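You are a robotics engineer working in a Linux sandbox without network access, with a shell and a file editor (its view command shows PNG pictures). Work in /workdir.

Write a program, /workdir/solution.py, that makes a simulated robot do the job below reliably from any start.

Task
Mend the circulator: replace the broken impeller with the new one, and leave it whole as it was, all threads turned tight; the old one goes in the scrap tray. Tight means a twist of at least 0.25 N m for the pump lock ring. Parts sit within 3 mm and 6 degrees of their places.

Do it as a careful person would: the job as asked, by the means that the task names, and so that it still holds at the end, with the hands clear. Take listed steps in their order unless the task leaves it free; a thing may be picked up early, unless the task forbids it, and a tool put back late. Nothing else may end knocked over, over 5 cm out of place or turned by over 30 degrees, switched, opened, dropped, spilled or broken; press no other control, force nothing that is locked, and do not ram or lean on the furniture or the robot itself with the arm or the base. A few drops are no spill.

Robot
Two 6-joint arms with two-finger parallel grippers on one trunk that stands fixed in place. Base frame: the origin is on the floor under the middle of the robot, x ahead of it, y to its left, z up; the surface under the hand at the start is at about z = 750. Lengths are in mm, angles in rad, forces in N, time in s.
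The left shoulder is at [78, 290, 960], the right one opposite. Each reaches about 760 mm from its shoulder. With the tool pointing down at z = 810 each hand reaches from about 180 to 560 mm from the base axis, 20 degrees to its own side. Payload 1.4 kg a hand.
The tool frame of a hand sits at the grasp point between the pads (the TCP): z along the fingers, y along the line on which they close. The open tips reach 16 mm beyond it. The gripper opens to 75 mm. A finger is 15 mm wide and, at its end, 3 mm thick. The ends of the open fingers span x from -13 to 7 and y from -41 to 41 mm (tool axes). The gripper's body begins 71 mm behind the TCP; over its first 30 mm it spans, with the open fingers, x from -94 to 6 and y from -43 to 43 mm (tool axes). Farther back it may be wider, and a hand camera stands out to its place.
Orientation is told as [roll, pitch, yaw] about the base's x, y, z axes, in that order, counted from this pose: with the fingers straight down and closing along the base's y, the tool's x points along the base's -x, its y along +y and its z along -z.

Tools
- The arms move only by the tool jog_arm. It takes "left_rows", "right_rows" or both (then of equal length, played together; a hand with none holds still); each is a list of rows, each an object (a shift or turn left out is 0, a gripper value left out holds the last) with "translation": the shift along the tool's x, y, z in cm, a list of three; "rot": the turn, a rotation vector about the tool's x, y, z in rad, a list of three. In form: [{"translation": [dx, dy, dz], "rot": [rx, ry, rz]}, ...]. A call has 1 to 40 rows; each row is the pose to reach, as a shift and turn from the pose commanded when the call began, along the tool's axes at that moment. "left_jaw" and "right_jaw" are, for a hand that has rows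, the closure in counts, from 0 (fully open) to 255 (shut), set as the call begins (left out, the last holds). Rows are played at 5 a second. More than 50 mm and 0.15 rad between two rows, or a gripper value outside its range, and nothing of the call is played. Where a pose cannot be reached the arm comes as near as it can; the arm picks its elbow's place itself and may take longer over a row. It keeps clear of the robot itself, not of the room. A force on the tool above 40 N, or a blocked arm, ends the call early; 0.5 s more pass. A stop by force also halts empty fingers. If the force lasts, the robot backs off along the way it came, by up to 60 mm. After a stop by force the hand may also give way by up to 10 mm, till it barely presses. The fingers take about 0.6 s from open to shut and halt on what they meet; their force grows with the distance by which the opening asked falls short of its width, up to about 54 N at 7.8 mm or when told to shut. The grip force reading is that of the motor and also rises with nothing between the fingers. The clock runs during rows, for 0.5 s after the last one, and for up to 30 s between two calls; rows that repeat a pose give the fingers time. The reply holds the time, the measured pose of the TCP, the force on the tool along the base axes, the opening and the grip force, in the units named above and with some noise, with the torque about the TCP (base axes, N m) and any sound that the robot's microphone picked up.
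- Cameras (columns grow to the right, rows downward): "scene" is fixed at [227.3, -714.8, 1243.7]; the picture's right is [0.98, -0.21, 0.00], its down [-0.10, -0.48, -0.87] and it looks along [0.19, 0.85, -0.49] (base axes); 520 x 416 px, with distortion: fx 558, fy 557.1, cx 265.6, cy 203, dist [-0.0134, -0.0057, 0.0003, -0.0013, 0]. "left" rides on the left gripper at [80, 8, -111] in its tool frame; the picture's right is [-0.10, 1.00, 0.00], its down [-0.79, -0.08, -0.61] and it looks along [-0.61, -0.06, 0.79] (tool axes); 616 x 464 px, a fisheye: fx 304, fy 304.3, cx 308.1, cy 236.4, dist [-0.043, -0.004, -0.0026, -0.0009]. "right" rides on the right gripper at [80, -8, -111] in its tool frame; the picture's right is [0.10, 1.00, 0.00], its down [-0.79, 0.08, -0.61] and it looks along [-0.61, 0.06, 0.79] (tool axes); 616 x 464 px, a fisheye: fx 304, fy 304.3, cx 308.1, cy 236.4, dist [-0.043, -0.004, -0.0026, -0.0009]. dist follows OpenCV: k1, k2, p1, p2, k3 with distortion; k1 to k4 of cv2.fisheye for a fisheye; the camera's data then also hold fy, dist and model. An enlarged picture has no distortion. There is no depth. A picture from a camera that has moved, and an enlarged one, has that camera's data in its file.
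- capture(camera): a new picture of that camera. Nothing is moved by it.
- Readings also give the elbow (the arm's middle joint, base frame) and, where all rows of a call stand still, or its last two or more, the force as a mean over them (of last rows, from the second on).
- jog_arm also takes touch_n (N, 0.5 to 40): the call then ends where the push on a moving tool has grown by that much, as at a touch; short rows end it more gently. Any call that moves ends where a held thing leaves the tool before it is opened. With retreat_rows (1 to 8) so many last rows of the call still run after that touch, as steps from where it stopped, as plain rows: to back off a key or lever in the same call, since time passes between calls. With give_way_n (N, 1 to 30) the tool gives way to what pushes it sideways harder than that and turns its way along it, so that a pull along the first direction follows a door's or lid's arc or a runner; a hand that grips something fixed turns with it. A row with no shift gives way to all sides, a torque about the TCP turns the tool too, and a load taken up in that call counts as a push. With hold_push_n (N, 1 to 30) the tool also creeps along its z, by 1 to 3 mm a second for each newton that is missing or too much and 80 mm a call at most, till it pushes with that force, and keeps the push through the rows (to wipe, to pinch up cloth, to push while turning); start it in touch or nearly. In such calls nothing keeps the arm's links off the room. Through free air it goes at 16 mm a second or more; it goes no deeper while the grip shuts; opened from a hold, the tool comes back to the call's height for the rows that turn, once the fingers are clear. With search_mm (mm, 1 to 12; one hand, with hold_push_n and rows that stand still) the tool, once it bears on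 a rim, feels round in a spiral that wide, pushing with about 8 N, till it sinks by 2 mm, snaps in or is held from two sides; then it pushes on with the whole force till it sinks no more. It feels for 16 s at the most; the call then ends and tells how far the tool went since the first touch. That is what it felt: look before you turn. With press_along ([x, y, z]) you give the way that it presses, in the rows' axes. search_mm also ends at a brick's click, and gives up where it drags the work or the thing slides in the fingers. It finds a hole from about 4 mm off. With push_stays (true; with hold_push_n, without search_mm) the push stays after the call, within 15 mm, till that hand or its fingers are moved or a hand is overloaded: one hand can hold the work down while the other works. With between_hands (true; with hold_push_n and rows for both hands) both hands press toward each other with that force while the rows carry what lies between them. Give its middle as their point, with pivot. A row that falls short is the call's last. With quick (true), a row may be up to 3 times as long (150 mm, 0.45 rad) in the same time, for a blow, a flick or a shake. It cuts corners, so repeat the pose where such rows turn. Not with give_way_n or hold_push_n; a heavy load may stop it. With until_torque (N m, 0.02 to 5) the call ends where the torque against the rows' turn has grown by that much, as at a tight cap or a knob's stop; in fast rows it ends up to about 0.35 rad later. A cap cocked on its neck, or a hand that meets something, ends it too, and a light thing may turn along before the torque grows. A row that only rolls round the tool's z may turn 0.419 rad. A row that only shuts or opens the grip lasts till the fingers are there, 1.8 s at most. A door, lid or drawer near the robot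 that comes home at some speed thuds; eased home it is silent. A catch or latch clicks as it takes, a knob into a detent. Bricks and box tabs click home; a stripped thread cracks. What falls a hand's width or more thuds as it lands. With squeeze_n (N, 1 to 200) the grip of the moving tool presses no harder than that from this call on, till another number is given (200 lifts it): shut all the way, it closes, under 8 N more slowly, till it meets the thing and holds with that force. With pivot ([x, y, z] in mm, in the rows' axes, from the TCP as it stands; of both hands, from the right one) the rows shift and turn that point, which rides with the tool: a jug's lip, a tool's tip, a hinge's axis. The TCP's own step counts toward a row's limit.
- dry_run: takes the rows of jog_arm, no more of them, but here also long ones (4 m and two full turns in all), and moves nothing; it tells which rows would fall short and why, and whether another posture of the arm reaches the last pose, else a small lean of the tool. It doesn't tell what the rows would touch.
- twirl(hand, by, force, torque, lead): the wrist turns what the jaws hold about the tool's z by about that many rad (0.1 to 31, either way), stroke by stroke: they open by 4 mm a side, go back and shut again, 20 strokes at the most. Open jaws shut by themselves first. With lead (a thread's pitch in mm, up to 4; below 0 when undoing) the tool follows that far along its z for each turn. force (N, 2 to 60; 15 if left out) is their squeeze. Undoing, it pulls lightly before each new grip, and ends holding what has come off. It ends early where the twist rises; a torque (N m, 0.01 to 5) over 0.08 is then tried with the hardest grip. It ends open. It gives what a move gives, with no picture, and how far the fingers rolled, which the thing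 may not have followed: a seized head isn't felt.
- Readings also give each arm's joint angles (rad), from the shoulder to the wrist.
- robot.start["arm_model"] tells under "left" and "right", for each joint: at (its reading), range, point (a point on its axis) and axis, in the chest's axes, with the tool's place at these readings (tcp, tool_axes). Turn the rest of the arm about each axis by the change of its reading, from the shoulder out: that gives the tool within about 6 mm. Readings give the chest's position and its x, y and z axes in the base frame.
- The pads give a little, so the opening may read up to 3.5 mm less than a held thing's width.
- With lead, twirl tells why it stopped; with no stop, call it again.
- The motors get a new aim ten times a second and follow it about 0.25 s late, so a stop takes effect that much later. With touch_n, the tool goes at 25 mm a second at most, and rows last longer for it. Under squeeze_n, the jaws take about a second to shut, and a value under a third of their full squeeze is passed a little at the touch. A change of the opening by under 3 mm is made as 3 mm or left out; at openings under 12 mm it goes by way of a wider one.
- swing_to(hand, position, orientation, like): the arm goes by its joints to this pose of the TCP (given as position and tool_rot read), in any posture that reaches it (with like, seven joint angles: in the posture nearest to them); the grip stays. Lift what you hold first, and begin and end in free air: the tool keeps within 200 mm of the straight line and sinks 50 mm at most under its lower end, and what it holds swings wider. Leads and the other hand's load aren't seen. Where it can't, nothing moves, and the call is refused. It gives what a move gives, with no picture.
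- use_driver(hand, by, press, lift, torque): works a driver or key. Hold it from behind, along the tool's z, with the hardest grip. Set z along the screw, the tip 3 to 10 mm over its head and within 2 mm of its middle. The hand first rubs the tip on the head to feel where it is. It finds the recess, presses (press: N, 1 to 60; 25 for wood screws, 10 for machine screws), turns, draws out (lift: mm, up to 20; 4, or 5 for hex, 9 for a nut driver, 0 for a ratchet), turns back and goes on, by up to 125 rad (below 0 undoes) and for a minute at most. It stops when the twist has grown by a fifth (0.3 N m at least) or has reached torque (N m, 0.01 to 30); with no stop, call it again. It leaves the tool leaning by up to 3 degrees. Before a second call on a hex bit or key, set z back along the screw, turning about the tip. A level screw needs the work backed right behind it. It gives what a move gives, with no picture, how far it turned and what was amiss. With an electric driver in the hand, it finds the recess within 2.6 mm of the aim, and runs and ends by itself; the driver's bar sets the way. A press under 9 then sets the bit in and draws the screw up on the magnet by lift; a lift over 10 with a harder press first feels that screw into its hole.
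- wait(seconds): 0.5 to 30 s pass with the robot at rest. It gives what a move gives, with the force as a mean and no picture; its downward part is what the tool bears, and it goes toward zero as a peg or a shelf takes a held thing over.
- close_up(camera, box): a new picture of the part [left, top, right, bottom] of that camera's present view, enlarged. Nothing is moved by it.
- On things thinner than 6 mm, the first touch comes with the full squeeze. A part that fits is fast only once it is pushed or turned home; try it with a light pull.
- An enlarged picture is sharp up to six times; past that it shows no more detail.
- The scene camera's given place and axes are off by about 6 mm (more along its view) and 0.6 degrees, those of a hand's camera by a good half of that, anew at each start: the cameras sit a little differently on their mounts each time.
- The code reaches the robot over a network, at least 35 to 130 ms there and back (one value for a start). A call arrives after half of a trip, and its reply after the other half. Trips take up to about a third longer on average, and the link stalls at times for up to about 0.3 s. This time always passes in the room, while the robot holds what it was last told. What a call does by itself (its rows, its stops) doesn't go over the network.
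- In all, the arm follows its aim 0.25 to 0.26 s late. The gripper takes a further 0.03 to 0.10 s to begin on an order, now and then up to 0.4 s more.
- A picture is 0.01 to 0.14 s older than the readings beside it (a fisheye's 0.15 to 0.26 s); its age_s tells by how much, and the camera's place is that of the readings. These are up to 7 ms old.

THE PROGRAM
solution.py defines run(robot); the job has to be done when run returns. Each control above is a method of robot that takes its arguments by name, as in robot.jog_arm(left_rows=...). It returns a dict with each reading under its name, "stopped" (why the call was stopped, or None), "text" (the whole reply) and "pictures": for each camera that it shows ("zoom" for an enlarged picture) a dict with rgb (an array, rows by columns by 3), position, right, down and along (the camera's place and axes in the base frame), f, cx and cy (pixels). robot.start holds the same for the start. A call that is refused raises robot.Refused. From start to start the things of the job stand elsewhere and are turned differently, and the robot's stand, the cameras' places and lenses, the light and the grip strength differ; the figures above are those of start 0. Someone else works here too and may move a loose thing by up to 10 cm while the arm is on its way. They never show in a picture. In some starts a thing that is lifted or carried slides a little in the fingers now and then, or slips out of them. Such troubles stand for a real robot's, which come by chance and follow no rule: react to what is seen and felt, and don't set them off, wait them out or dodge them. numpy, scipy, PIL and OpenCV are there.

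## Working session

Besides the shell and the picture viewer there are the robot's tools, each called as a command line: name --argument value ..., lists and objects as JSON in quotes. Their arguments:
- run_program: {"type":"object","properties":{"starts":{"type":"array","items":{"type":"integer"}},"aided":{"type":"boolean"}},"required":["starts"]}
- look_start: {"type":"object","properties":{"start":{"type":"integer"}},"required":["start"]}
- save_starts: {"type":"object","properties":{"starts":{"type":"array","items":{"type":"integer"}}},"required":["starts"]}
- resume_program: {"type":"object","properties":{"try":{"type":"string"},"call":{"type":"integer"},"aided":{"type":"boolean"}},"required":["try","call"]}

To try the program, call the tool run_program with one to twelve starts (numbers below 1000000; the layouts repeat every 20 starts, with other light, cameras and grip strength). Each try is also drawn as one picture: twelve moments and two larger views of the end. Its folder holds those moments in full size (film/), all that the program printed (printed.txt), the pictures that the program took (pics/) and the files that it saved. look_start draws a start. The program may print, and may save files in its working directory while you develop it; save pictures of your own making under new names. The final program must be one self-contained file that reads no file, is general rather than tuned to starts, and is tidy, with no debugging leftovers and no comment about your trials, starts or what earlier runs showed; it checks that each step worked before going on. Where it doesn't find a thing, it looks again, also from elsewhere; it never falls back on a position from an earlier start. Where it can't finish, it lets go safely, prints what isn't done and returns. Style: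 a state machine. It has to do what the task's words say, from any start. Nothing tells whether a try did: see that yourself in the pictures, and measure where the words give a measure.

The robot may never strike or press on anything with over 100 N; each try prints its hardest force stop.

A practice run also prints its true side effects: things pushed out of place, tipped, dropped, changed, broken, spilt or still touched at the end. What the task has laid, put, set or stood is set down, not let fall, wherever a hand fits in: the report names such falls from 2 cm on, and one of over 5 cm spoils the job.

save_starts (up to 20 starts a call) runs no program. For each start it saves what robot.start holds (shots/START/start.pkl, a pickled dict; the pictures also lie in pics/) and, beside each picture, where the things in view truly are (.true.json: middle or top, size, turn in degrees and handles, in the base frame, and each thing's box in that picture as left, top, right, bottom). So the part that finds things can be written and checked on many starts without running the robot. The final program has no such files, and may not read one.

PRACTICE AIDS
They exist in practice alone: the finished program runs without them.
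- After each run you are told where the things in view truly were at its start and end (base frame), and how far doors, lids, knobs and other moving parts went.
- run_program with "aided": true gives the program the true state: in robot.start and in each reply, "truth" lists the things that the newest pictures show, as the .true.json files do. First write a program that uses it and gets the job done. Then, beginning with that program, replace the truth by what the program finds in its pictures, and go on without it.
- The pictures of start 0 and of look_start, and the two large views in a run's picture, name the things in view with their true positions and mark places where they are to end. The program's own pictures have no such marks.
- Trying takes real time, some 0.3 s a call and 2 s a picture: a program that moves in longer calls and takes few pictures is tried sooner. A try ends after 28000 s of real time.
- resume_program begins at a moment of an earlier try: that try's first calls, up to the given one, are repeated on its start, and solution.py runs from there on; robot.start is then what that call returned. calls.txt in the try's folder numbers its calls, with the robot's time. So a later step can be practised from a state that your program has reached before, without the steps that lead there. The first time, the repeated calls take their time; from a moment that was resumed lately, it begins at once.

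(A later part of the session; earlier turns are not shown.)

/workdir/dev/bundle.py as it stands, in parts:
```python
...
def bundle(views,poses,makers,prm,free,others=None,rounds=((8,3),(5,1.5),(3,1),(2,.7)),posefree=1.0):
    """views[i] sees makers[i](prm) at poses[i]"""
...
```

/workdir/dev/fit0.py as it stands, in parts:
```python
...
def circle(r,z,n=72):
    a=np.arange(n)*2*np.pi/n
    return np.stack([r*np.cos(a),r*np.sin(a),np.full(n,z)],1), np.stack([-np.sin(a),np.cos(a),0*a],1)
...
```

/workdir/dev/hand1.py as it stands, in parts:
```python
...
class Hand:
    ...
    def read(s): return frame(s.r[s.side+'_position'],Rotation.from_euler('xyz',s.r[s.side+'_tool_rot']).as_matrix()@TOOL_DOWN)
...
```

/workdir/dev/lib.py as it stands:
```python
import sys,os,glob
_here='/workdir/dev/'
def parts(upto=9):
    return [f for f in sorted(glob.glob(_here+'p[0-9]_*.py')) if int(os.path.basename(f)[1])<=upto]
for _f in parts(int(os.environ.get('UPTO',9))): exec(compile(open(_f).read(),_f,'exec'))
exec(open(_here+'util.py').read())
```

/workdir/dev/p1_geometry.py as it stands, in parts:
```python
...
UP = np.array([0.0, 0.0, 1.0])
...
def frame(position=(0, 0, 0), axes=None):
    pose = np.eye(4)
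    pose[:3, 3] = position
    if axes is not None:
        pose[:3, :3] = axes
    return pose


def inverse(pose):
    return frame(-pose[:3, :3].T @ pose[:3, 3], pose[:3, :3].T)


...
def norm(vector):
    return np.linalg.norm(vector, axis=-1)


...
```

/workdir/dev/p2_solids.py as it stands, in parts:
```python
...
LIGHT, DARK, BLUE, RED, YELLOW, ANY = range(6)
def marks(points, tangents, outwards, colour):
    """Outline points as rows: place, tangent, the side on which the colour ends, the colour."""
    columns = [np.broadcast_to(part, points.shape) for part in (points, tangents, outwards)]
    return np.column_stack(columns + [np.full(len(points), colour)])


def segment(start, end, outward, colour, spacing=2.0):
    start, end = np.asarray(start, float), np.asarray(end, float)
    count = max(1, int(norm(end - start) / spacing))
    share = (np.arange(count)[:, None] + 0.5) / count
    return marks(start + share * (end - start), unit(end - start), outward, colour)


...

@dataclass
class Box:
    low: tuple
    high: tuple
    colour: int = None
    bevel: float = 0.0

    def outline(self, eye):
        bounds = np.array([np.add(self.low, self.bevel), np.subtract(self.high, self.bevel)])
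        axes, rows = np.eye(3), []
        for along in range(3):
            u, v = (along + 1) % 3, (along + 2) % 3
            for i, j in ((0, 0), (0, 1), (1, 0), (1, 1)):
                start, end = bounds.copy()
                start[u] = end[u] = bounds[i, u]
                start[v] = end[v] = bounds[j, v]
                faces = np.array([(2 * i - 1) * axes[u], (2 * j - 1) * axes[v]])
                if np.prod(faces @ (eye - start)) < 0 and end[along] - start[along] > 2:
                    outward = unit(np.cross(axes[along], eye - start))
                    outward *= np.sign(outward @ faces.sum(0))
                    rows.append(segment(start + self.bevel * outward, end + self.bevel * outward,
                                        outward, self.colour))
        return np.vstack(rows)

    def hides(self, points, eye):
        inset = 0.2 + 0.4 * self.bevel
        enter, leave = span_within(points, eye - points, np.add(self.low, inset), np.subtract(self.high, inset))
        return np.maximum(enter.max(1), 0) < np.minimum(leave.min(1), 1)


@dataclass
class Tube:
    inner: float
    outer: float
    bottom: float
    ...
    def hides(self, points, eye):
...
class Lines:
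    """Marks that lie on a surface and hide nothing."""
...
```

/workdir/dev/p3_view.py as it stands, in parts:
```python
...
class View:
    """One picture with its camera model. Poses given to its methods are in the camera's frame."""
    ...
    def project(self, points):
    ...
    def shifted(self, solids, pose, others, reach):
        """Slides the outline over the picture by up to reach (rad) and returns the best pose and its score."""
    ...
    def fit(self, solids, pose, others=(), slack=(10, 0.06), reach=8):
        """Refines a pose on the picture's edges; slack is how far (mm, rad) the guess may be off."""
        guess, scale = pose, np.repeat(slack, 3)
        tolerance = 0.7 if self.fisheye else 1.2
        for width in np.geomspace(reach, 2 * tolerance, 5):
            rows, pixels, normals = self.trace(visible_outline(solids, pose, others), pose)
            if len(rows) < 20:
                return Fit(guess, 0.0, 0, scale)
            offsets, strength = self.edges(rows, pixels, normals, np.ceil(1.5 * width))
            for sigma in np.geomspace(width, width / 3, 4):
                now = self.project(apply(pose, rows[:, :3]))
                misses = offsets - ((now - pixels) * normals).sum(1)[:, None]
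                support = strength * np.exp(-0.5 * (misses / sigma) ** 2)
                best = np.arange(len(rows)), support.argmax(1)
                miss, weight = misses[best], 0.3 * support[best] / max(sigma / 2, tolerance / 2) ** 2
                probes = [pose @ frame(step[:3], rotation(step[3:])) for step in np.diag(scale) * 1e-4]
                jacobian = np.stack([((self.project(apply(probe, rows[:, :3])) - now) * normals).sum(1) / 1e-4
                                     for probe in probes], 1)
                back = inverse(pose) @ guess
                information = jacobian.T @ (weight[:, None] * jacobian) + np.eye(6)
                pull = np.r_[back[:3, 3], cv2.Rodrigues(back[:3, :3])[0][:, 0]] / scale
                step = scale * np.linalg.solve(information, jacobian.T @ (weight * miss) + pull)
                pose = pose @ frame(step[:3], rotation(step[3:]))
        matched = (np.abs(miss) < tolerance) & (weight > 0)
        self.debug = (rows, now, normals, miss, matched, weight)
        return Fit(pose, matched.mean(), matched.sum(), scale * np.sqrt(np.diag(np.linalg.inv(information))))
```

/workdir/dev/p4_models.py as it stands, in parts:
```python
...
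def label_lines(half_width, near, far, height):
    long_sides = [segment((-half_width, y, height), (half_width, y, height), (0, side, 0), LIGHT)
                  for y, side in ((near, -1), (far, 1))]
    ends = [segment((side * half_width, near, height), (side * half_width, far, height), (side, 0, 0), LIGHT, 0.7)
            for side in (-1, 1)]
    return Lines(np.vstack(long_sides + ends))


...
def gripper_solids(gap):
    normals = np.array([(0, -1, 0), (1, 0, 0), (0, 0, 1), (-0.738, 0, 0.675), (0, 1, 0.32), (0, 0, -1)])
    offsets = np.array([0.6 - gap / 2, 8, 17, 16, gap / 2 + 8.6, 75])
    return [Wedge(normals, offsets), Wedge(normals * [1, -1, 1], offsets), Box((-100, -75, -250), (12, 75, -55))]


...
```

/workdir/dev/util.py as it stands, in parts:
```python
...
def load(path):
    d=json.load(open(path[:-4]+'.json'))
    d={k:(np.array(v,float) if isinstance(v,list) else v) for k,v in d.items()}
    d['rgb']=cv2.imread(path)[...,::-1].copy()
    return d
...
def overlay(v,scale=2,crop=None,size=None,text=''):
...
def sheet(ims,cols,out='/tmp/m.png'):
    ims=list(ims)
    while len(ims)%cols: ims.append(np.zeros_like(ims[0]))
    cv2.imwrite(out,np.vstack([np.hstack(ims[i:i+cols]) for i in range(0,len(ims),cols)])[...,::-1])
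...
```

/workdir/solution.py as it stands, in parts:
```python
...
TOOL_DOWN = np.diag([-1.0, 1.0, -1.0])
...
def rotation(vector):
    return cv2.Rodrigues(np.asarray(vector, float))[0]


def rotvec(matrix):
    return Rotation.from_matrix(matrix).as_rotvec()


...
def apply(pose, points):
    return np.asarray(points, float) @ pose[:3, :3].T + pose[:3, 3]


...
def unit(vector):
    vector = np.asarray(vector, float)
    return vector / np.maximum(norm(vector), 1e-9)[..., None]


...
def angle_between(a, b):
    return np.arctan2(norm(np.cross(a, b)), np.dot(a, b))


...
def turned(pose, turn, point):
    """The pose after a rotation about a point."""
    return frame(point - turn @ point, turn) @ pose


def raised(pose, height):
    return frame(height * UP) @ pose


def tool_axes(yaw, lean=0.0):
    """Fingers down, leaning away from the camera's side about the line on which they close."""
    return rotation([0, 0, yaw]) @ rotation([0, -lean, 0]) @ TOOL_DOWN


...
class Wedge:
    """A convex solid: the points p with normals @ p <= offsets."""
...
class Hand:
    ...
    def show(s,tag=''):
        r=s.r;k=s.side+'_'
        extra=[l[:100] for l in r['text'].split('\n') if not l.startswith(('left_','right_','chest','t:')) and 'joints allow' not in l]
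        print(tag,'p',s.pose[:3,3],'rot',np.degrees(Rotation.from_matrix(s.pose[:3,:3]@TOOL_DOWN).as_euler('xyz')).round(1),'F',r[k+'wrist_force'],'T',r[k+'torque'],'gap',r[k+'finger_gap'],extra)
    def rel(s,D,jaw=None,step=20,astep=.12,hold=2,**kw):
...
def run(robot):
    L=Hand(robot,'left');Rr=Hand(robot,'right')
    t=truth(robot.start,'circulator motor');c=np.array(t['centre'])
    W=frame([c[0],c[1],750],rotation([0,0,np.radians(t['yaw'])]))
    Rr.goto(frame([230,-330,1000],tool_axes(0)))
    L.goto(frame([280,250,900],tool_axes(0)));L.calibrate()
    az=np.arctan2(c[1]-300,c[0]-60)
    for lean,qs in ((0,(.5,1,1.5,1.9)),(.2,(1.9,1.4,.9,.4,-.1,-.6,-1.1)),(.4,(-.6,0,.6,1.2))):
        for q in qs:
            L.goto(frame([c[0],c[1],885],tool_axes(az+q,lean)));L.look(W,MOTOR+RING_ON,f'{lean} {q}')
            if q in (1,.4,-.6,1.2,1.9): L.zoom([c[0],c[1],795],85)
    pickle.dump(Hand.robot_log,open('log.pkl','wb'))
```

```bash
cd /workdir; python3 - <<'EOF'
s=open('dev/p2_solids.py').read()
old=s[s.index("@dataclass\nclass Tube:"):s.index("    def hides(self, points, eye):\n        way = eye - points")]
new='''@dataclass
class Tube:
    """A hollow or solid cylinder about z; walls are those that are drawn: 1 outer, -1 inner."""
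    inner: float
    outer: float
    bottom: float
    top: float
    colour: int = None
    walls: tuple = (1,)
    creases: bool = False

    def outline(self, eye):
        rows = []
        for side in self.walls:
            radius = self.outer if side > 0 else self.inner
            angles = np.linspace(0, 2 * np.pi, int(3 * radius) + 20, endpoint=False)
            radial = np.column_stack([np.cos(angles), np.sin(angles), 0 * angles])
            for height, end in ((self.top, 1), (self.bottom, -1)):
                points = radius * radial + height * UP
                wall_seen = side * ((eye - points) * radial).sum(1) > 0
                end_seen = end * (eye[2] - height) > 0
                rim = marks(points, np.cross(UP, radial), side * radial + end * UP, self.colour)
                rows.append(rim[wall_seen != end_seen])
                if self.creases and end_seen:
                    rim[:, 9] = ANY
                    rows.append(rim[wall_seen])
        if 1 in self.walls and norm(eye[:2]) > self.outer and self.top - self.bottom > 4:
            for side in (1, -1):
                angle = np.arctan2(eye[1], eye[0]) + side * np.arccos(self.outer / norm(eye[:2]))
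                foot = self.outer * np.array([np.cos(angle), np.sin(angle), 0])
                rows.append(segment(foot + self.bottom * UP, foot + self.top * UP, foot, self.colour))
        return np.vstack(rows)

'''
open('dev/p2_solids.py','w').write(s.replace(old,new))
EOF
cat > /tmp/a.py <<'EOF'
exec(open('/workdir/dev/lib.py').read())
exec(open('/workdir/dev/bundle.py').read())
prm=pickle.load(open('/tmp/prm.pkl','rb'))
prm.update(cx=23.5,rl=83.4,fz0=80.5,sx0=-29,sx1=22,sy=24,sz1=36,ch=1,hi=21.5,hz2=80,dz0=64,dz1=66,it=92)
def motor(p):
    return [Box((-75,-55,p['p0']),(75,55,p['pz']),DARK,p['pb']),label_lines(p['lx'],p['ly0'],p['ly1'],p['pz']),Tube(0,17,36,58),
      Box((-32,-25,12),(22,25,36)),Box((-p['cx'],-p['cy1'],p['pz']),(p['cx1'],-p['cy0'],p['cz']),RED,p['cb']),Box((-p['cx'],p['cy0'],p['pz']),(p['cx1'],p['cy1'],p['cz']),RED,p['cb']),
      Box((p['yx0'],-p['yy'],p['pz']),(p['yx1'],p['yy'],p['yz']),YELLOW,p['yb']),Box((20,-20,56),(66,-2,74))]
def cover(p): return [Tube(0,p['fr'],p['fz0'],p['fz'],LIGHT),Tube(p['si'],p['st'],82,p['sz']),Lines(np.zeros((0,10))),Tube(p['si'],12,75,p['sz'],LIGHT,(-1,),True)]
def whole(p): return motor(p)+[Tube(0,26.1,58,72),Tube(27,p['rr'],p['rz0'],p['rz1'],BLUE),Tube(p['ri'],28,p['rl'],p['rz1'],BLUE,(-1,)),Tube(0,26,80,83)]+cover(p)[1:]
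def covered(p): return motor(p)+[Tube(0,p['hr'],p['hz0'],p['hz1'],DARK)]+cover(p)
def opened(p): return motor(p)+[Tube(0,p['hr'],p['hz0'],p['hz1'],DARK)]
def withold(p): return motor(p)+[Tube(21.5,p['hr'],p['hz0'],p['hz1'],DARK),Tube(0,22,58,62),Tube(0,p['ir'],p['dz0'],p['dz1'],LIGHT),Tube(0,p['is_'],66,80),Tube(0,p['is_'],89,p['it'],LIGHT)]
views=[];poses=[];mk=[];oth=[]
for d in ('010_start6','010_start15'):
    for k,(side,tag,pic,pose,mount,gap,tr) in enumerate(pickle.load(open(f'runs/{d}/log.pkl','rb'))[1:]):
        if tag!='z' and k%3: continue
        views.append(View(pic));poses.append(pose);mk.append(whole);oth.append([(gripper_solids(gap),inverse(mount))])
P=pickle.load(open('/tmp/poses.pkl','rb'))
for f,p in P.items():
    n=int(f[-12:-9])
    if n in (99,102,92,109,135): continue
    p=p@frame([0,0,-4])
    m=covered if n<90 else withold if n<125 else opened
    views.append(View(load(f)));poses.append(p);mk.append(m);oth.append(());print(f)
    if n in(80,84,106,112,116,119,143): views.append(View(load(f[:-12]+'%03d_zoom.png'%(n+1))));poses.append(p);mk.append(m);oth.append(())
free='lx ly0 ly1 cx cx1 cy1 cz yx0 yx1 yy yz hr hz0 hz1 pz yb cb rr rz0 ri rl si sz fr fz fz0 p0 ir dz1 is_ it'.split()
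bundle(views,poses,mk,prm,free,oth,rounds=((5,2),(4,1.5),(3,1),(3,1),(2,.7),(2,.7)))
pickle.dump((prm,poses),open('/tmp/prm2.pkl','wb'))
z=[i for i,v in enumerate(views) if not v.fisheye]
sheet([overlay(views[i],1,None,616) for i in (z[0],z[4],z[-7],z[-4],z[-2],z[-1])],3)
EOF
time python3 /tmp/a.py
```

```text
runs/007_start4/pics/080_left.png
runs/007_start4/pics/084_left.png
runs/007_start4/pics/088_left.png
runs/007_start4/pics/106_left.png
runs/007_start4/pics/112_left.png
runs/007_start4/pics/116_left.png
runs/007_start4/pics/119_left.png
runs/008_start4/pics/123_left.png
runs/008_start4/pics/126_left.png
runs/008_start4/pics/143_left.png
runs/008_start4/pics/146_left.png
lx=40.18(0.01) ly0=-51.64(0.01) ly1=-37.43(0.01) cx=26.05(0.02) cx1=14.11(0.02) cy1=34.08(0.02) cz=34.83(0.08) yx0=-55.18(0.02) yx1=-29.29(0.03) yy=27.01(0.02) yz=46.71(0.05) hr=26.46(0.01) hz0=57.95(0.07) hz1=78.25(0.05) pz=13.02(0.03) yb=3.85(0.08) cb=1.56(0.07) rr=29.97(0.01) rz0=70.83(0.05) ri=19.86(0.02) rl=87.74(0.07) si=9.91(0.01) sz=108.79(0.03) fr=25.92(0.02) fz=83.73(0.11) fz0=80.63(0.11) p0=3.44(0.07) ir=19.58(0.01) dz1=66.45(0.06) is_=6.95(0.01) it=90.44(0.08) [0.98 1.   0.92 0.97 0.98 0.97 0.99 0.81 0.91 0.81 0.88 0.95 0.99 0.97 1.   0.94 0.98 0.99 0.96 0.98 0.78 0.86 0.84 0.85 0.95 1.   0.9  0.86 0.89 0.84 0.85 0.9  0.92 0.94 0.83 0.92 0.81 0.89 0.65
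 0.88 0.9  0.88 0.89 0.91]
real	1m11.669s
user	1m11.340s
sys	0m0.393s
```

View /tmp/m.png

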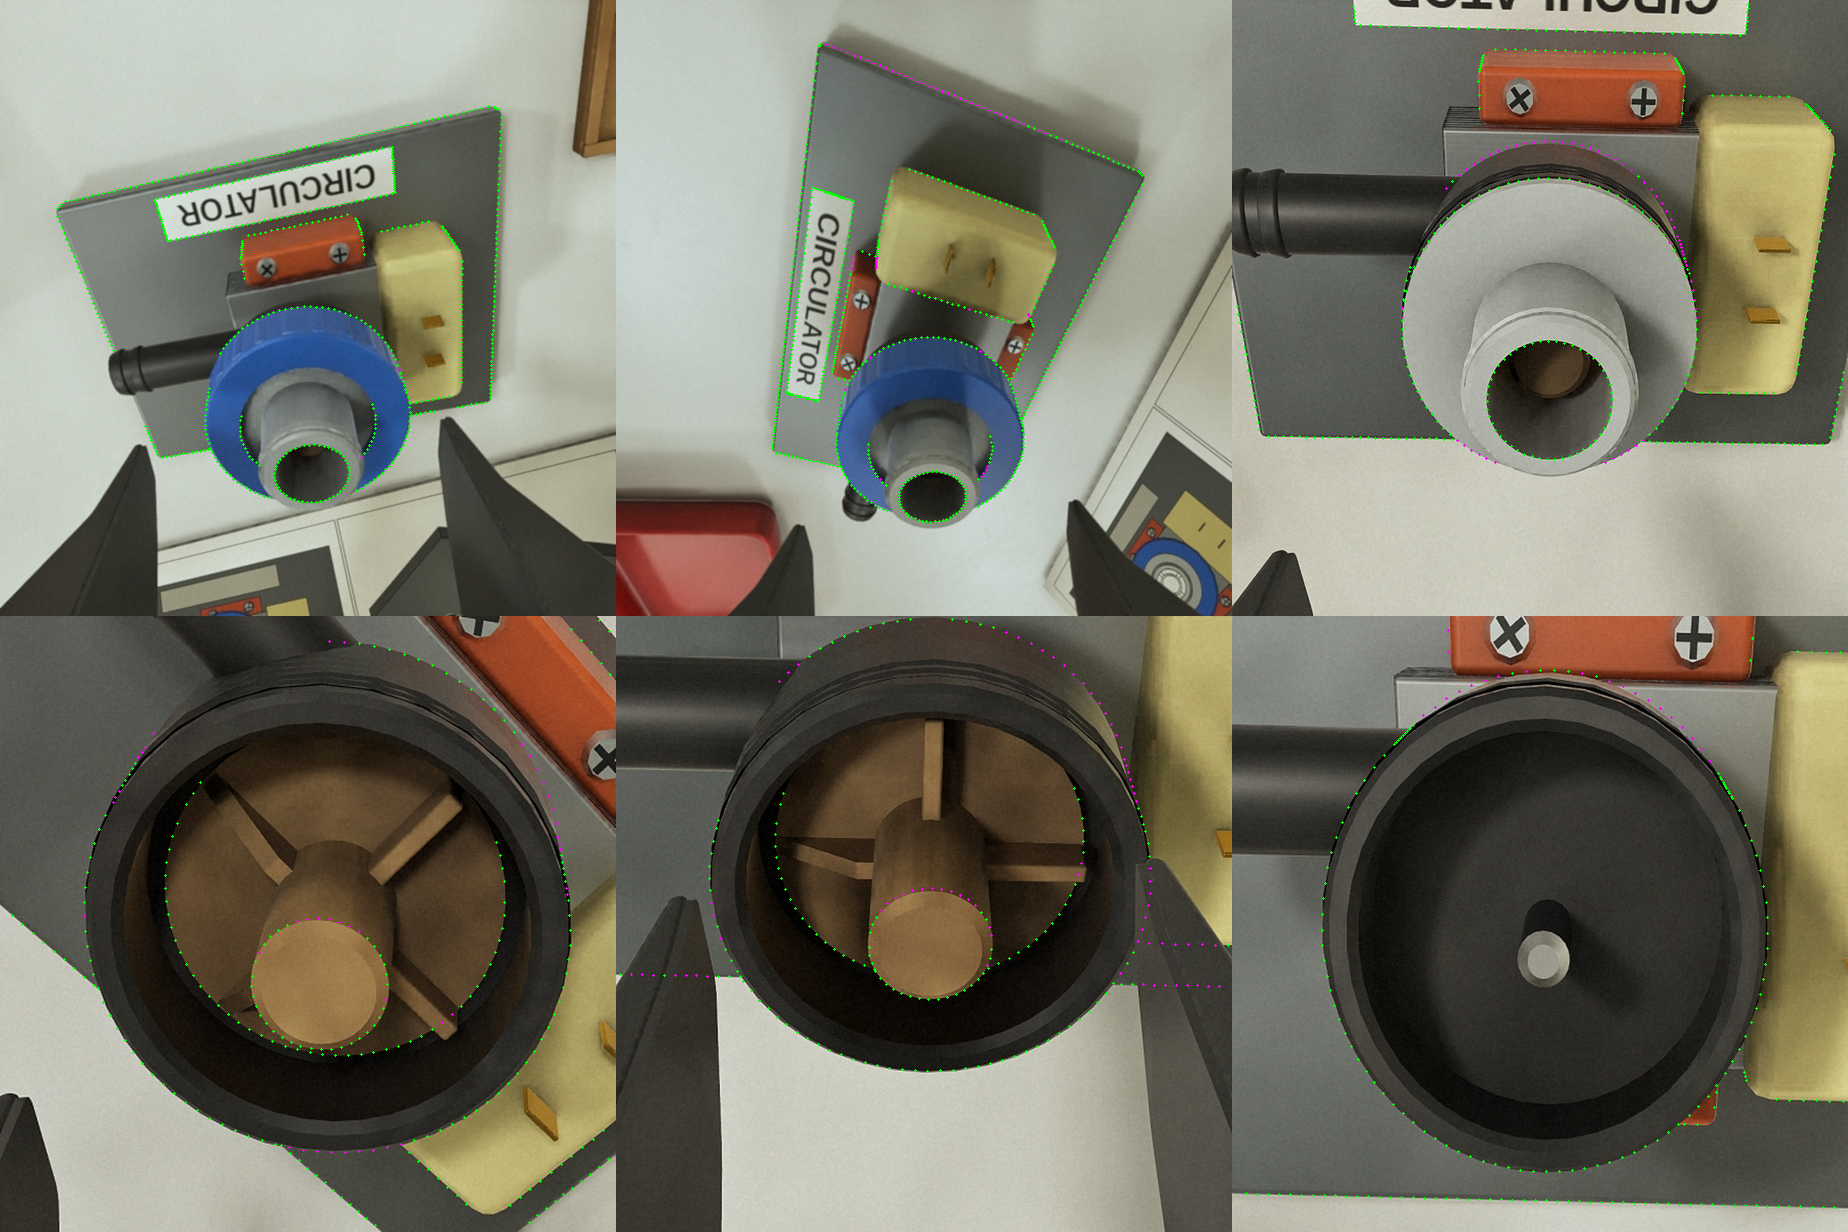

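```bash
cd /workdir; python3 - <<'EOF'
s=open('/tmp/a.py').read()
s=s.replace("prm=pickle.load(open('/tmp/prm.pkl','rb'))\nprm.update(cx=23.5,rl=83.4,fz0=80.5,sx0=-29,sx1=22,sy=24,sz1=36,ch=1,hi=21.5,hz2=80,dz0=64,dz1=66,it=92)",
"prm,P2=pickle.load(open('/tmp/prm2.pkl','rb'))\nfor k in 'cz yz hz0 hz1 pz rz0 rz1 sz fz fz0 p0 dz1 it'.split(): prm[k]-=.79\nprm.update(rl=83,rt=86.8,hz0=70,hb=25,hb0=57)")
s=s.replace("Tube(p['ri'],28,p['rl'],p['rz1'],BLUE,(-1,))","Tube(p['ri'],28,p['rl'],p['rt'],BLUE,(-1,))")
s=s.replace("Tube(0,p['hr'],p['hz0'],p['hz1'],DARK)","Tube(0,p['hr'],p['hz0'],p['hz1'],DARK),Tube(0,25.5,57,74)")
s=s.replace("Tube(21.5,p['hr'],p['hz0'],p['hz1'],DARK)","Tube(21.5,p['hr'],p['hz0'],p['hz1'],DARK),Tube(21.5,25.5,57,80)")
s=s.replace("Tube(0,p['is_'],66,80),Tube(0,p['is_'],89,p['it'],LIGHT)","Tube(0,p['is_'],66,p['it'],LIGHT)")
s=s.replace("free='lx","poses=[p@frame([0,0,.79]) for p in P2]\nfree='rt rz1 lx").replace(" si sz "," si ").replace("/tmp/prm2.pkl','wb'","/tmp/prm3.pkl','wb'").replace(" hz0 hz1 pz yb"," hz1 pz yb").replace("((5,2),(4,1.5),(3,1),(3,1),(2,.7),(2,.7))","((4,1.5),(3,1),(2,.7),(2,.7))")
open('/tmp/b.py','w').write(s)
EOF
time python3 /tmp/b.py | tail -3
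```

```text
runs/008_start4/pics/146_left.png
rt=86.61(0.04) rz1=85.42(0.03) lx=40.18(0.01) ly0=-51.64(0.01) ly1=-37.43(0.01) cx=26.06(0.02) cx1=14.11(0.02) cy1=34.08(0.02) cz=33.95(0.08) yx0=-55.18(0.02) yx1=-29.28(0.03) yy=27.00(0.02) yz=45.80(0.04) hr=26.45(0.01) hz1=77.29(0.07) pz=12.10(0.03) yb=3.83(0.08) cb=1.57(0.07) rr=30.03(0.01) rz0=70.19(0.04) ri=20.02(0.01) rl=83.26(0.06) si=9.90(0.01) fr=25.91(0.02) fz=82.93(0.11) fz0=79.86(0.11) p0=2.49(0.07) ir=19.63(0.01) dz1=65.48(0.06) is_=7.09(0.01) it=89.26(0.06) [0.96 0.99 0.9  0.97 0.97 0.96 0.99 0.81 0.91 0.79 0.88 0.94 0.99 0.95 0.98 0.92 0.98 0.99 0.94 0.97 0.76 0.85 0.84 0.86 0.93 1.   0.91 0.87 0.88 0.83 0.84 0.87 0.9  0.92 0.85 0.9  0.87 0.89 0.69
 0.9  0.93 0.92 0.99 0.92]
real	0m54.628s
user	0m54.412s
sys	0m0.324s
```

View /tmp/m.png

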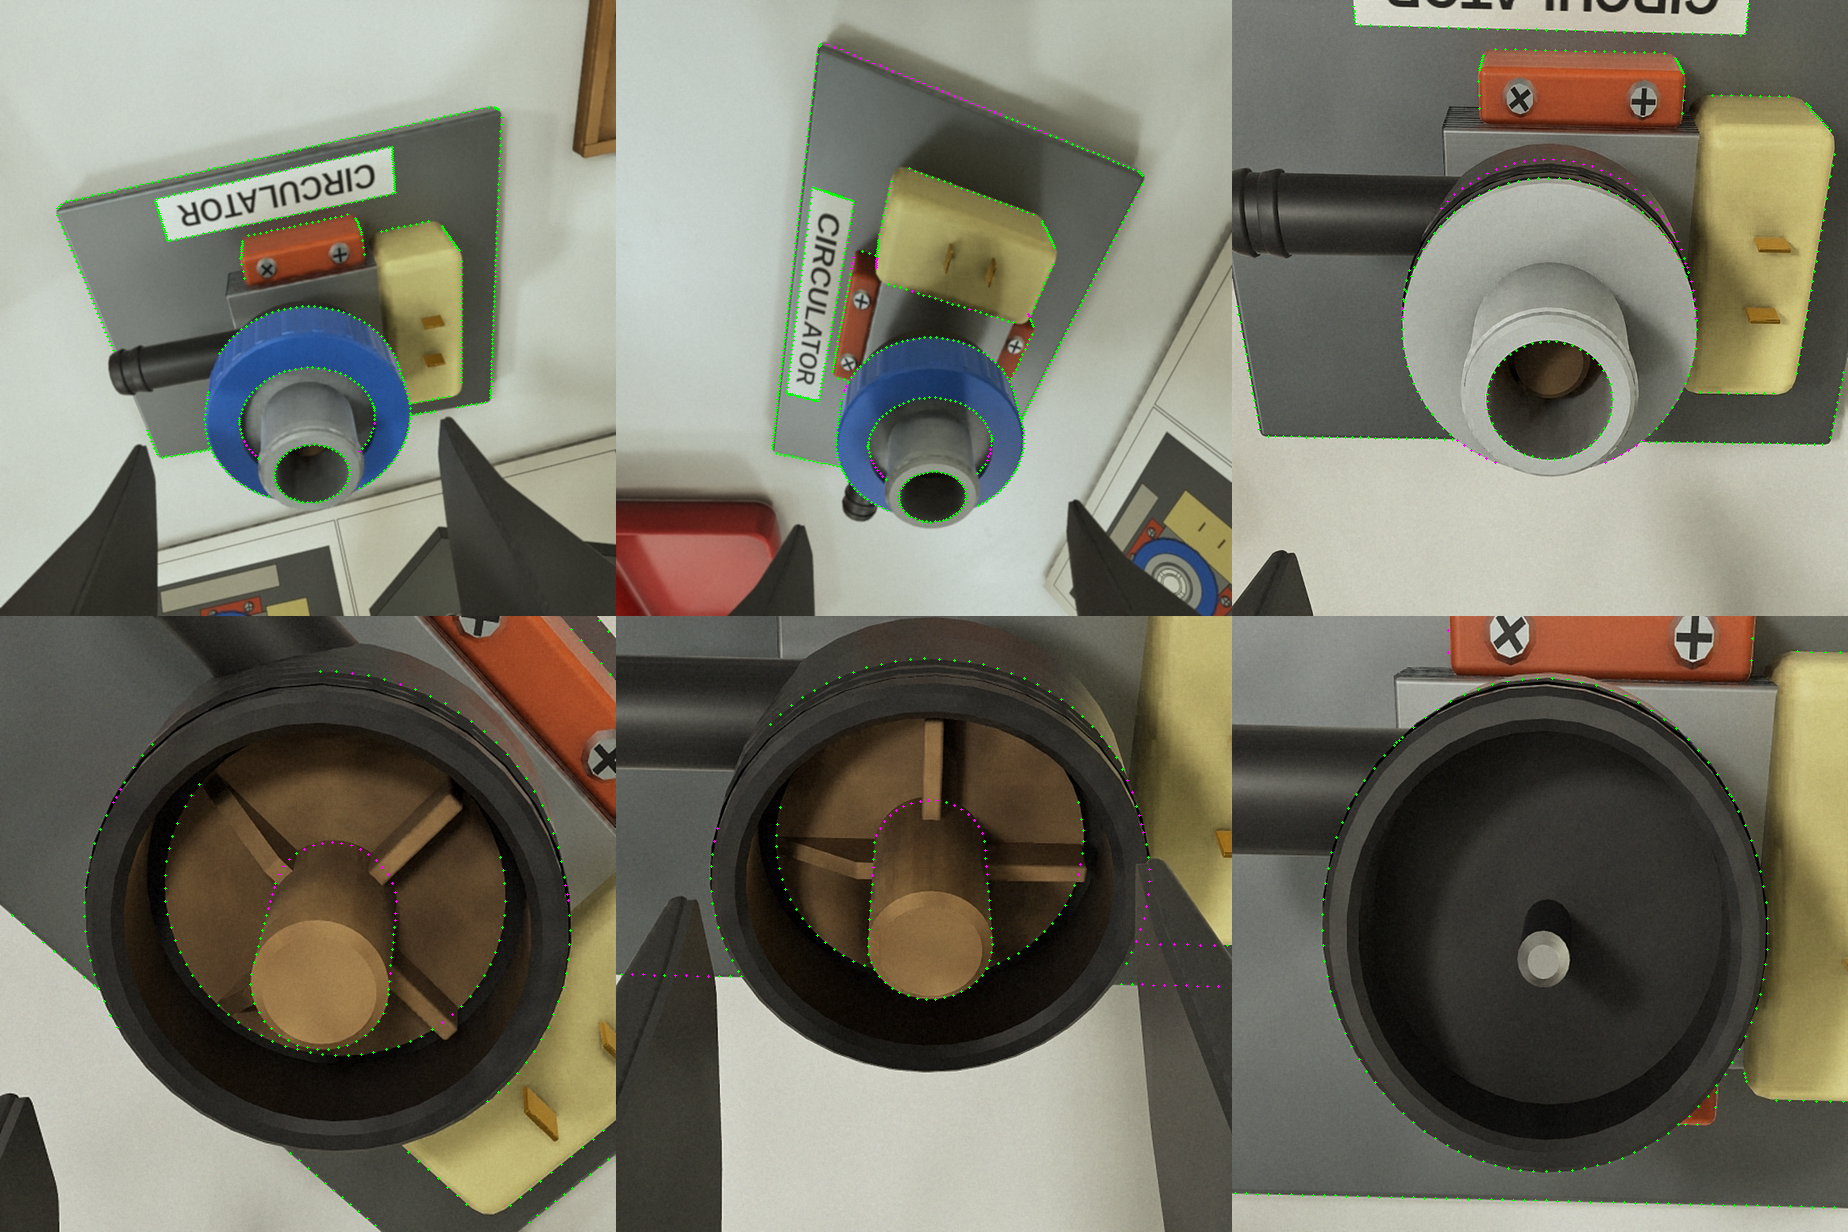

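```bash
cd /workdir; cat > dev/p4_models.py <<'EOF'
# ---------------------------------------------------------------- the things

TABLE = 750.0
PITCH = 2.5 / (2 * np.pi)


def label_lines(half_width, near, far, height):
    long_sides = [segment((-half_width, y, height), (half_width, y, height), (0, side, 0), LIGHT)
                  for y, side in ((near, -1), (far, 1))]
    ends = [segment((side * half_width, near, height), (side * half_width, far, height), (side, 0, 0), LIGHT, 0.7)
            for side in (-1, 1)]
    return Lines(np.vstack(long_sides + ends))


def finger_lines(gap):
    """The outline of the fingers as the hand's camera sees it, in the tool's frame."""
    edges = [((5, 0, 15.7), (-5.7, 0, 15.85), (0, 0, 1), 0.7), ((-5.7, 0, 15.85), (-18.6, 0, 1.7), (-1, 0, 1), 1),
             ((5, 0.4, 15.55), (5, 2, 15.55), (0, 0, 1), 0.3), ((6, 2.16, 14), (6, 7.2, -13.7), (0, 1, 0), 1.5),
             ((6, 7.2, -13.7), (6, 24.7, -54.5), (0, 1, 0), 3)]
    inner = np.array([0, gap / 2, 0])
    return [Lines(np.vstack([segment((start + inner) * flip, (end + inner) * flip, outward * flip, DARK, spacing)
                             for start, end, outward, spacing in edges
                             for flip in (np.ones(3), np.array([1, -1, 1]))]))]


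def gripper_solids(gap):
    normals = np.array([(0, -1, 0), (1, 0, 0), (0, 0, 1), (-0.738, 0, 0.675), (0, 1, 0.32), (0, 0, -1)])
    offsets = np.array([0.6 - gap / 2, 8, 17, 16, gap / 2 + 8.6, 75])
    return [Wedge(normals, offsets), Wedge(normals * [1, -1, 1], offsets), Box((-100, -75, -250), (12, 75, -55))]


@dataclass(eq=False)
class Thing:
    """Its solids stand on the plane z = 0 of its pose, which is None until it has been seen."""
    name: str
    solids: list
    pose: np.ndarray = None


@dataclass(eq=False)
class Part(Thing):
    """A round part. Heights are those of its foot over the table, but hold is the TCP's over its foot."""
    seat: float = 0.0
    entry: float = 0.0
    hold: float = 0.0
    width: float = 0.0
    opening: float = 0.0


def make_pump():
    return Thing('pump', [
        Box((-75, -55, 2.5), (75, 55, 12.1), DARK, 1), label_lines(40.2, -51.6, -37.4, 12.1),
        Box((-26, -34.1, 12), (14.1, -24, 34), RED, 1.6), Box((-26, 24, 12), (14.1, 34.1, 34), RED, 1.6),
        Box((-55.2, -27, 12), (-29.3, 27, 45.8), YELLOW, 3.8), Box((-32, -25, 12), (22, 25, 36)),
        Box((20, -20, 56), (66, -2, 72)), Tube(0, 17, 36, 58), Tube(0, 25.5, 57, 62), Tube(21.5, 25.5, 57, 80),
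        Tube(21.5, 26.45, 70, 77.3, DARK)])


def make_ring():
    return Part('lock ring', [Tube(27, 30, 0, 15.2, BLUE), Tube(20, 28, 13.1, 16.4, BLUE, (-1,))],
                seat=70.2, entry=83, hold=17.5, width=58.6, opening=75)


def make_cover():
    return Part('cover', [Tube(10, 21, 0, 6), Tube(10, 25.9, 5.9, 8.9, LIGHT), Tube(10, 13.6, 8, 34),
                          Tube(9.9, 12, 0, 34, LIGHT, (-1,), True)],
                seat=74, entry=80, hold=31, width=26, opening=50)


def make_impeller(name):
    return Part(name, [Tube(0, 19.6, 0, 1.5, LIGHT), Tube(0, 7.1, 1.5, 25.3, LIGHT)],
                seat=64, entry=84, hold=30, width=12.8, opening=26)


EOF
cat > dev/p5_hand.py <<'EOF'
# ---------------------------------------------------------------- the hands

WRIST = np.array([-44.0, 0.0, -166.5])
FULL_OPENING = 75.0


class Trouble(Exception):
    """A step did not go as it should."""


class Hand:
    """An arm with its gripper and camera. Its poses are true ones: the readings with their error taken out."""

    def __init__(self, robot, side):
        self.robot, self.side, self.reply = robot, side, robot.start
        self.offset, self.twist = np.zeros(3), np.eye(3)
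        self.mount = self.given_mount = inverse(self.reading) @ View(robot.start['pictures'][side]).pose
        self.held = self.grasp = None
        chest = frame(robot.start['chest position'], np.transpose(robot.start['chest axes']))
        joints = apply(chest, robot.start['arm_model'][side]['point'])
        self.base = np.r_[joints[0, :2], joints[1, 2]]

    def sense(self, name):
        return self.reply[f'{self.side}_{name}']

    @property
    def reading(self):
        return frame(self.sense('position'), Rotation.from_euler('xyz', self.sense('tool_rot')).as_matrix() @ TOOL_DOWN)

    @property
    def pose(self):
        return self.corrected(self.reading)

    @property
    def gap(self):
        return self.sense('finger_gap')

    def corrected(self, reading):
        return frame(self.offset) @ turned(reading, self.twist, apply(reading, WRIST))

    def uncorrected(self, pose):
        return frame(-self.offset) @ turned(pose, self.twist.T, apply(pose, WRIST))

    def learn(self, view, camera):
        """Takes camera as the true pose from which the view was taken."""
        reading, pose = view.pose @ inverse(self.given_mount), camera @ inverse(self.mount)
        self.twist = pose[:3, :3] @ reading[:3, :3].T
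        self.offset = apply(pose, WRIST) - apply(reading, WRIST)

    def camera(self, view):
        return self.corrected(view.pose @ inverse(self.given_mount)) @ self.mount

    def leeway(self, pose):
        """How far (rad) the joints are from their nearest stop with the tool at this pose."""
        reading = self.uncorrected(pose)
        wrist = apply(reading, WRIST) - self.base
        outward = unit(wrist * [1, 1, 0])
        pitch = np.arctan2(reading[:3, 2] @ outward, -reading[2, 2])
        out, up = norm(wrist[:2]) - 20 - 74 * np.sin(pitch), wrist[2] + 74 * np.cos(pitch)
        span = np.hypot(out, up)
        cosine = (span ** 2 + 252.2 ** 2 - 264 ** 2) / (2 * span * 252.2)
        if abs(cosine) >= 1:
            return -1.0
        flex = np.pi / 2 - 0.24 + np.arctan2(up, out) - np.arccos(cosine) - pitch
        roll = angle_between(-reading[:3, 0], outward * np.cos(pitch) + UP * np.sin(pitch))
        return min(1.536 - abs(flex), 2.06 - roll, np.arccos(cosine) - 0.1)

    def jog(self, poses, gap=None, **options):
        """Plays the poses as rows and tells whether they were stopped early."""
        steps = [inverse(self.reading) @ self.uncorrected(pose) for pose in poses]
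        options[self.side + '_rows'] = [
            {'translation': (step[:3, 3] / 10).tolist(), 'rot': rotvec(step[:3, :3]).tolist()} for step in steps]
        if gap is not None:
            options[self.side + '_jaw'] = int(round(255 * (1 - min(gap / FULL_OPENING, 1))))
        self.reply = self.robot.jog_arm(**options)
        dev_call(self, poses[-1], options)  # dev
        return bool(self.reply['stopped'])

    def move(self, *targets, stride=25.0, **options):
        """Goes along straight lines through the targets; tells whether it was stopped early."""
        poses = [self.pose]
        for target in targets:
            start = poses[-1]
            shift, turn = target[:3, 3] - start[:3, 3], rotvec(target[:3, :3] @ start[:3, :3].T)
            count = int(max(norm(shift) / stride, norm(turn) / 0.13)) + 1
            poses += [frame(start[:3, 3] + share * shift, rotation(share * turn) @ start[:3, :3])
                      for share in np.arange(1, count + 1) / count]
        poses = poses[1:] + poses[-1:]
        return any(self.jog(poses[first:first + 40], **options) for first in range(0, len(poses), 40))

    def settle(self, target, tolerance=0.7, tries=4):
        """Moves again and again until the arm's lag is made good."""
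        for _ in range(tries):
            miss = inverse(self.pose) @ target
            if norm(miss[:3, 3]) < tolerance and norm(rotvec(miss[:3, :3])) < 0.015 * tolerance:
                break
            self.move(target)

    def set_gap(self, gap, squeeze=200):
        self.jog([self.pose] * 3, gap, squeeze_n=squeeze)

    def picture(self, points=None):
        """The camera's whole view, or the part of it around these points enlarged."""
        if points is None:
            reply = self.robot.capture(camera=self.side)
            dev_truth(reply)  # dev
            return View(reply['pictures'][self.side])
        whole = View(self.robot.start['pictures'][self.side])
        pixels = whole.project(apply(inverse(self.pose @ self.mount), points))
        half = np.clip(np.ptp(pixels, axis=0).max() / 2 + 12, 52, 170)
        middle = np.clip((pixels.min(0) + pixels.max(0)) / 2, half, whole.size - half)
        box = [int(edge) for edge in (*(middle - half), *(middle + half))]
        reply = self.robot.close_up(camera=self.side, box=box)
        dev_truth(reply)  # dev
        return View(reply['pictures']['zoom'])

    def calibrate(self):
        """Finds how the camera sits on the gripper from the outline of the open fingers."""
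        view = View(self.robot.close_up(camera=self.side, box=[180, 150, 430, 400])['pictures']['zoom'])
        lines = finger_lines(self.gap)
        fit = view.fit(lines, view.shifted(lines, inverse(self.given_mount), (), 0.08)[0], slack=(5, 0.002), reach=6)
        if fit.share > 0.75:
            self.mount = inverse(fit.pose)
        dev('calibrate', self.side, fit.share, (self.given_mount @ fit.pose)[:3, 3])  # dev
        return fit.share > 0.75


EOF
cat > dev/p0_dev.py <<'EOF'
import numpy as np, pickle
np.set_printoptions(precision=2, suppress=True, linewidth=200)
DEV = dict(calls=0, truth={}, fits=[], verbose=True)
def dev(*a):
    print('  ', *[round(float(x), 2) if isinstance(x, (float, np.floating)) else x for x in a])
def dev_call(hand, target, options):
    r = hand.reply
    extra = [l[:150] for l in r['text'].split('\n') if not l.startswith(('left_', 'right_', 'chest', 't:')) and 'joints allow' not in l and l.strip()]
    opts = {k: v for k, v in options.items() if not k.endswith('rows')}
    if DEV['verbose'] or extra:
        print('      t%.0f' % r['t'], hand.side[0], len(options[hand.side + '_rows']), opts, 'at', hand.pose[:3, 3], 'miss', (hand.pose[:3, 3] - target[:3, 3]).round(1),
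          np.degrees(rotvec(hand.pose[:3, :3] @ target[:3, :3].T)).round(1), 'F', hand.sense('wrist_force'), 'T', hand.sense('torque'), 'gap', hand.gap, 'lee %.2f' % hand.leeway(hand.pose), *extra)
def dev_truth(r):
    for t in r.get('truth', []): DEV['truth'][t['name']] = t
def dev_show():
    if DEV['truth']: print('      truth', [(n[-14:], t['centre'], t['yaw'], t['tilt']) for n, t in DEV['truth'].items() if n.startswith(('pump', 'new', 'broken', 'circulator m'))])
def dev_fit(view, name, fit):
    DEV['n'] = DEV.get('n', 0) + 1
    if not hasattr(view, 'debug'): return
    rows, now, normals, miss, matched, weight = view.debug
    if not hasattr(view, 'over'): view.over = view.rgb.astype(np.uint8).copy(); view.no = DEV['n']; view.k = 0
    for p, k in zip(now, matched): cv2.circle(view.over, tuple(int(round(x)) for x in p), 1, (0, 255, 0) if k else (255, 0, 255), -1)
    view.k += 1
    cv2.putText(view.over, '%d %s %.2f' % (DEV['n'], name, fit.share), (3, 18 * view.k), 0, .55, (255, 0, 0), 2)
    cv2.imwrite('fit_%03d.jpg' % view.no, view.over[..., ::-1])
EOF
cat > dev/build.py <<'EOF'
import sys,glob,re
# usage: build.py [final] [extra files]
final='final' in sys.argv
files=sorted(glob.glob('/workdir/dev/p[1-9]_*.py'))
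if not final: files=['/workdir/dev/p0_dev.py']+files+[a for a in sys.argv[1:] if a.endswith('.py')]
text='\n\n\n'.join(open(f).read().strip('\n') for f in files)+'\n'
if final: text=''.join(l for l in text.splitlines(True) if not l.rstrip().endswith('# dev'))
open('/workdir/solution.py','w').write(text)
compile(text,'solution.py','exec');print(len(text.splitlines()),'lines')
EOF
sed -i 's/self.debug = (rows, now, normals, miss, matched, weight)$/self.debug = (rows, now, normals, miss, matched, weight)  # dev/' dev/p3_view.py
cat > dev/x1.py <<'EOF'
class X:
    def __init__(s, robot):
        s.robot=robot; s.h=Hand(robot,'left'); s.r=Hand(robot,'right')
        s.pump=make_pump(); s.ring=make_ring(); s.cover=make_cover(); s.old=make_impeller('old'); s.new=make_impeller('new')
        dev_truth(robot.start)
    def things(s): return [s.pump,s.ring,s.cover,s.old,s.new]
    def fit(s,view,thing,reach=.05,slack=(8,.06)):
        h=s.h;cam=h.camera(view)
        if h.held: h.held.pose=cam@inverse(h.mount)@h.grasp
        others=[(gripper_solids(h.gap),inverse(h.mount))]+[(t.solids,inverse(cam)@t.pose) for t in s.things() if t is not thing and t.pose is not None]
        p=inverse(cam)@thing.pose
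        if reach: p=view.shifted(thing.solids,p,others,reach)[0]
        F=view.fit(thing.solids,p,others,slack);dev_fit(view,thing.name,F)
        return F
    def look(s,part,pump=True,reach=.05):
        h=s.h
        if h.held: h.held.pose=h.pose@h.grasp
        pts=[apply(part.pose,[(x,y,z) for x in(-32,32) for y in (-32,32) for z in (0,30)])]
        if pump: pts.append(apply(s.pump.pose,[(x,y,10) for x in(-70,70) for y in (-55,55)]))
        v=h.picture(np.vstack(pts))
        if pump:
            before=h.pose
            F=s.fit(v,s.pump,reach)
            if F.share>.6: h.learn(v,s.pump.pose@inverse(F.pose))
            dev('look pump',DEV['n'],F.share,F.count,F.spread,'changed',h.pose[:3,3]-before[:3,3],np.degrees(rotvec(h.pose[:3,:3]@before[:3,:3].T)))
        F=s.fit(v,part,.03 if pump else .08,(4,.08))
        if F.share>.5:
            part.pose=h.camera(v)@F.pose
            if h.held is part: h.grasp=h.mount@F.pose
        dev('look',part.name,DEV['n'],F.share,F.count,F.spread,'rel pump',part.pose[:3,3]-s.pump.pose[:3,3],'axis',np.degrees(part.pose[:2,2]),'in tool',(inverse(h.pose)@part.pose)[:3,3])
        dev_show()
    def at(s,part,yaw,lean,dz=0): return frame(part.pose[:3,3]+(part.hold+dz)*UP,tool_axes(yaw,lean))
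    def seat(s,part,dz=0): return raised(s.pump.pose,part.seat+dz)
    def stroke(s,angle,step=.14,rise=PITCH,extra=0,**kw):
        h=s.h;n=int(abs(angle)/step)+1;P=h.pose
        poses=[raised(turned(P,rotation(a*UP),s.pump.pose[:3,3]),a*rise+extra) for a in np.arange(1,n+1)/n*angle]
        st=h.jog(poses+poses[-1:],**kw)
        return rotvec(h.pose[:3,:3]@P[:3,:3].T)[2]
def begin(robot):
    s=X(robot);h=s.h
    t=DEV['truth']['circulator motor'];c=np.array(t['centre'])
    s.pump.pose=frame([c[0],c[1],750],rotation([0,0,np.radians(t['yaw'])]))
    for p in (s.ring,s.cover,s.old): p.pose=s.seat(p)
    t=DEV['truth']['new impeller'];s.new.pose=frame([*t['centre'][:2],758])
    s.r.move(frame([230,-330,1000],tool_axes(0)))
    h.move(frame([280,250,900],tool_axes(0)));h.calibrate()
    return s
def save(s):
    h=s.h
    pickle.dump(dict(off=h.offset,tw=h.twist,m=h.mount,gm=h.given_mount,poses=[t.pose for t in s.things()],held=h.held and h.held.name,grasp=h.grasp),open('state.pkl','wb'))
def run(robot):
    s=begin(robot);h=s.h;ring=s.ring;lean=.2;y0,y1=-1.2,1.0
    h.move(s.at(ring,y0,lean,50));s.look(ring,reach=.14)
    h.settle(s.at(ring,y0,lean,30),1.5);s.look(ring)
    h.settle(s.at(ring,y0,lean));s.look(ring);h.settle(s.at(ring,y0,lean))
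    total=0
    for k in range(12):
        h.set_gap(0)
        if k==0:
            for j in range(6): total+=s.stroke(.05,.025)
        total+=s.stroke(y1-y0-.3*(k==0));dev('total',total)
        if k in (1,7,8,9,10):
            z=h.pose[2,3];h.move(raised(h.pose,4));s.look(ring)
            if ring.pose[2,3]-750-ring.seat>10: break
            h.move(raised(h.pose,z-h.pose[2,3]))
        h.set_gap(75);s.look(ring)
        s.stroke(y0-y1,rise=0);h.settle(s.at(ring,y0,lean))
    h.held=ring;h.grasp=inverse(h.pose)@ring.pose
    h.move(raised(h.pose,35));s.look(ring)
    save(s)
EOF
python3 dev/build.py dev/x1.py
```

```text
643 lines
```

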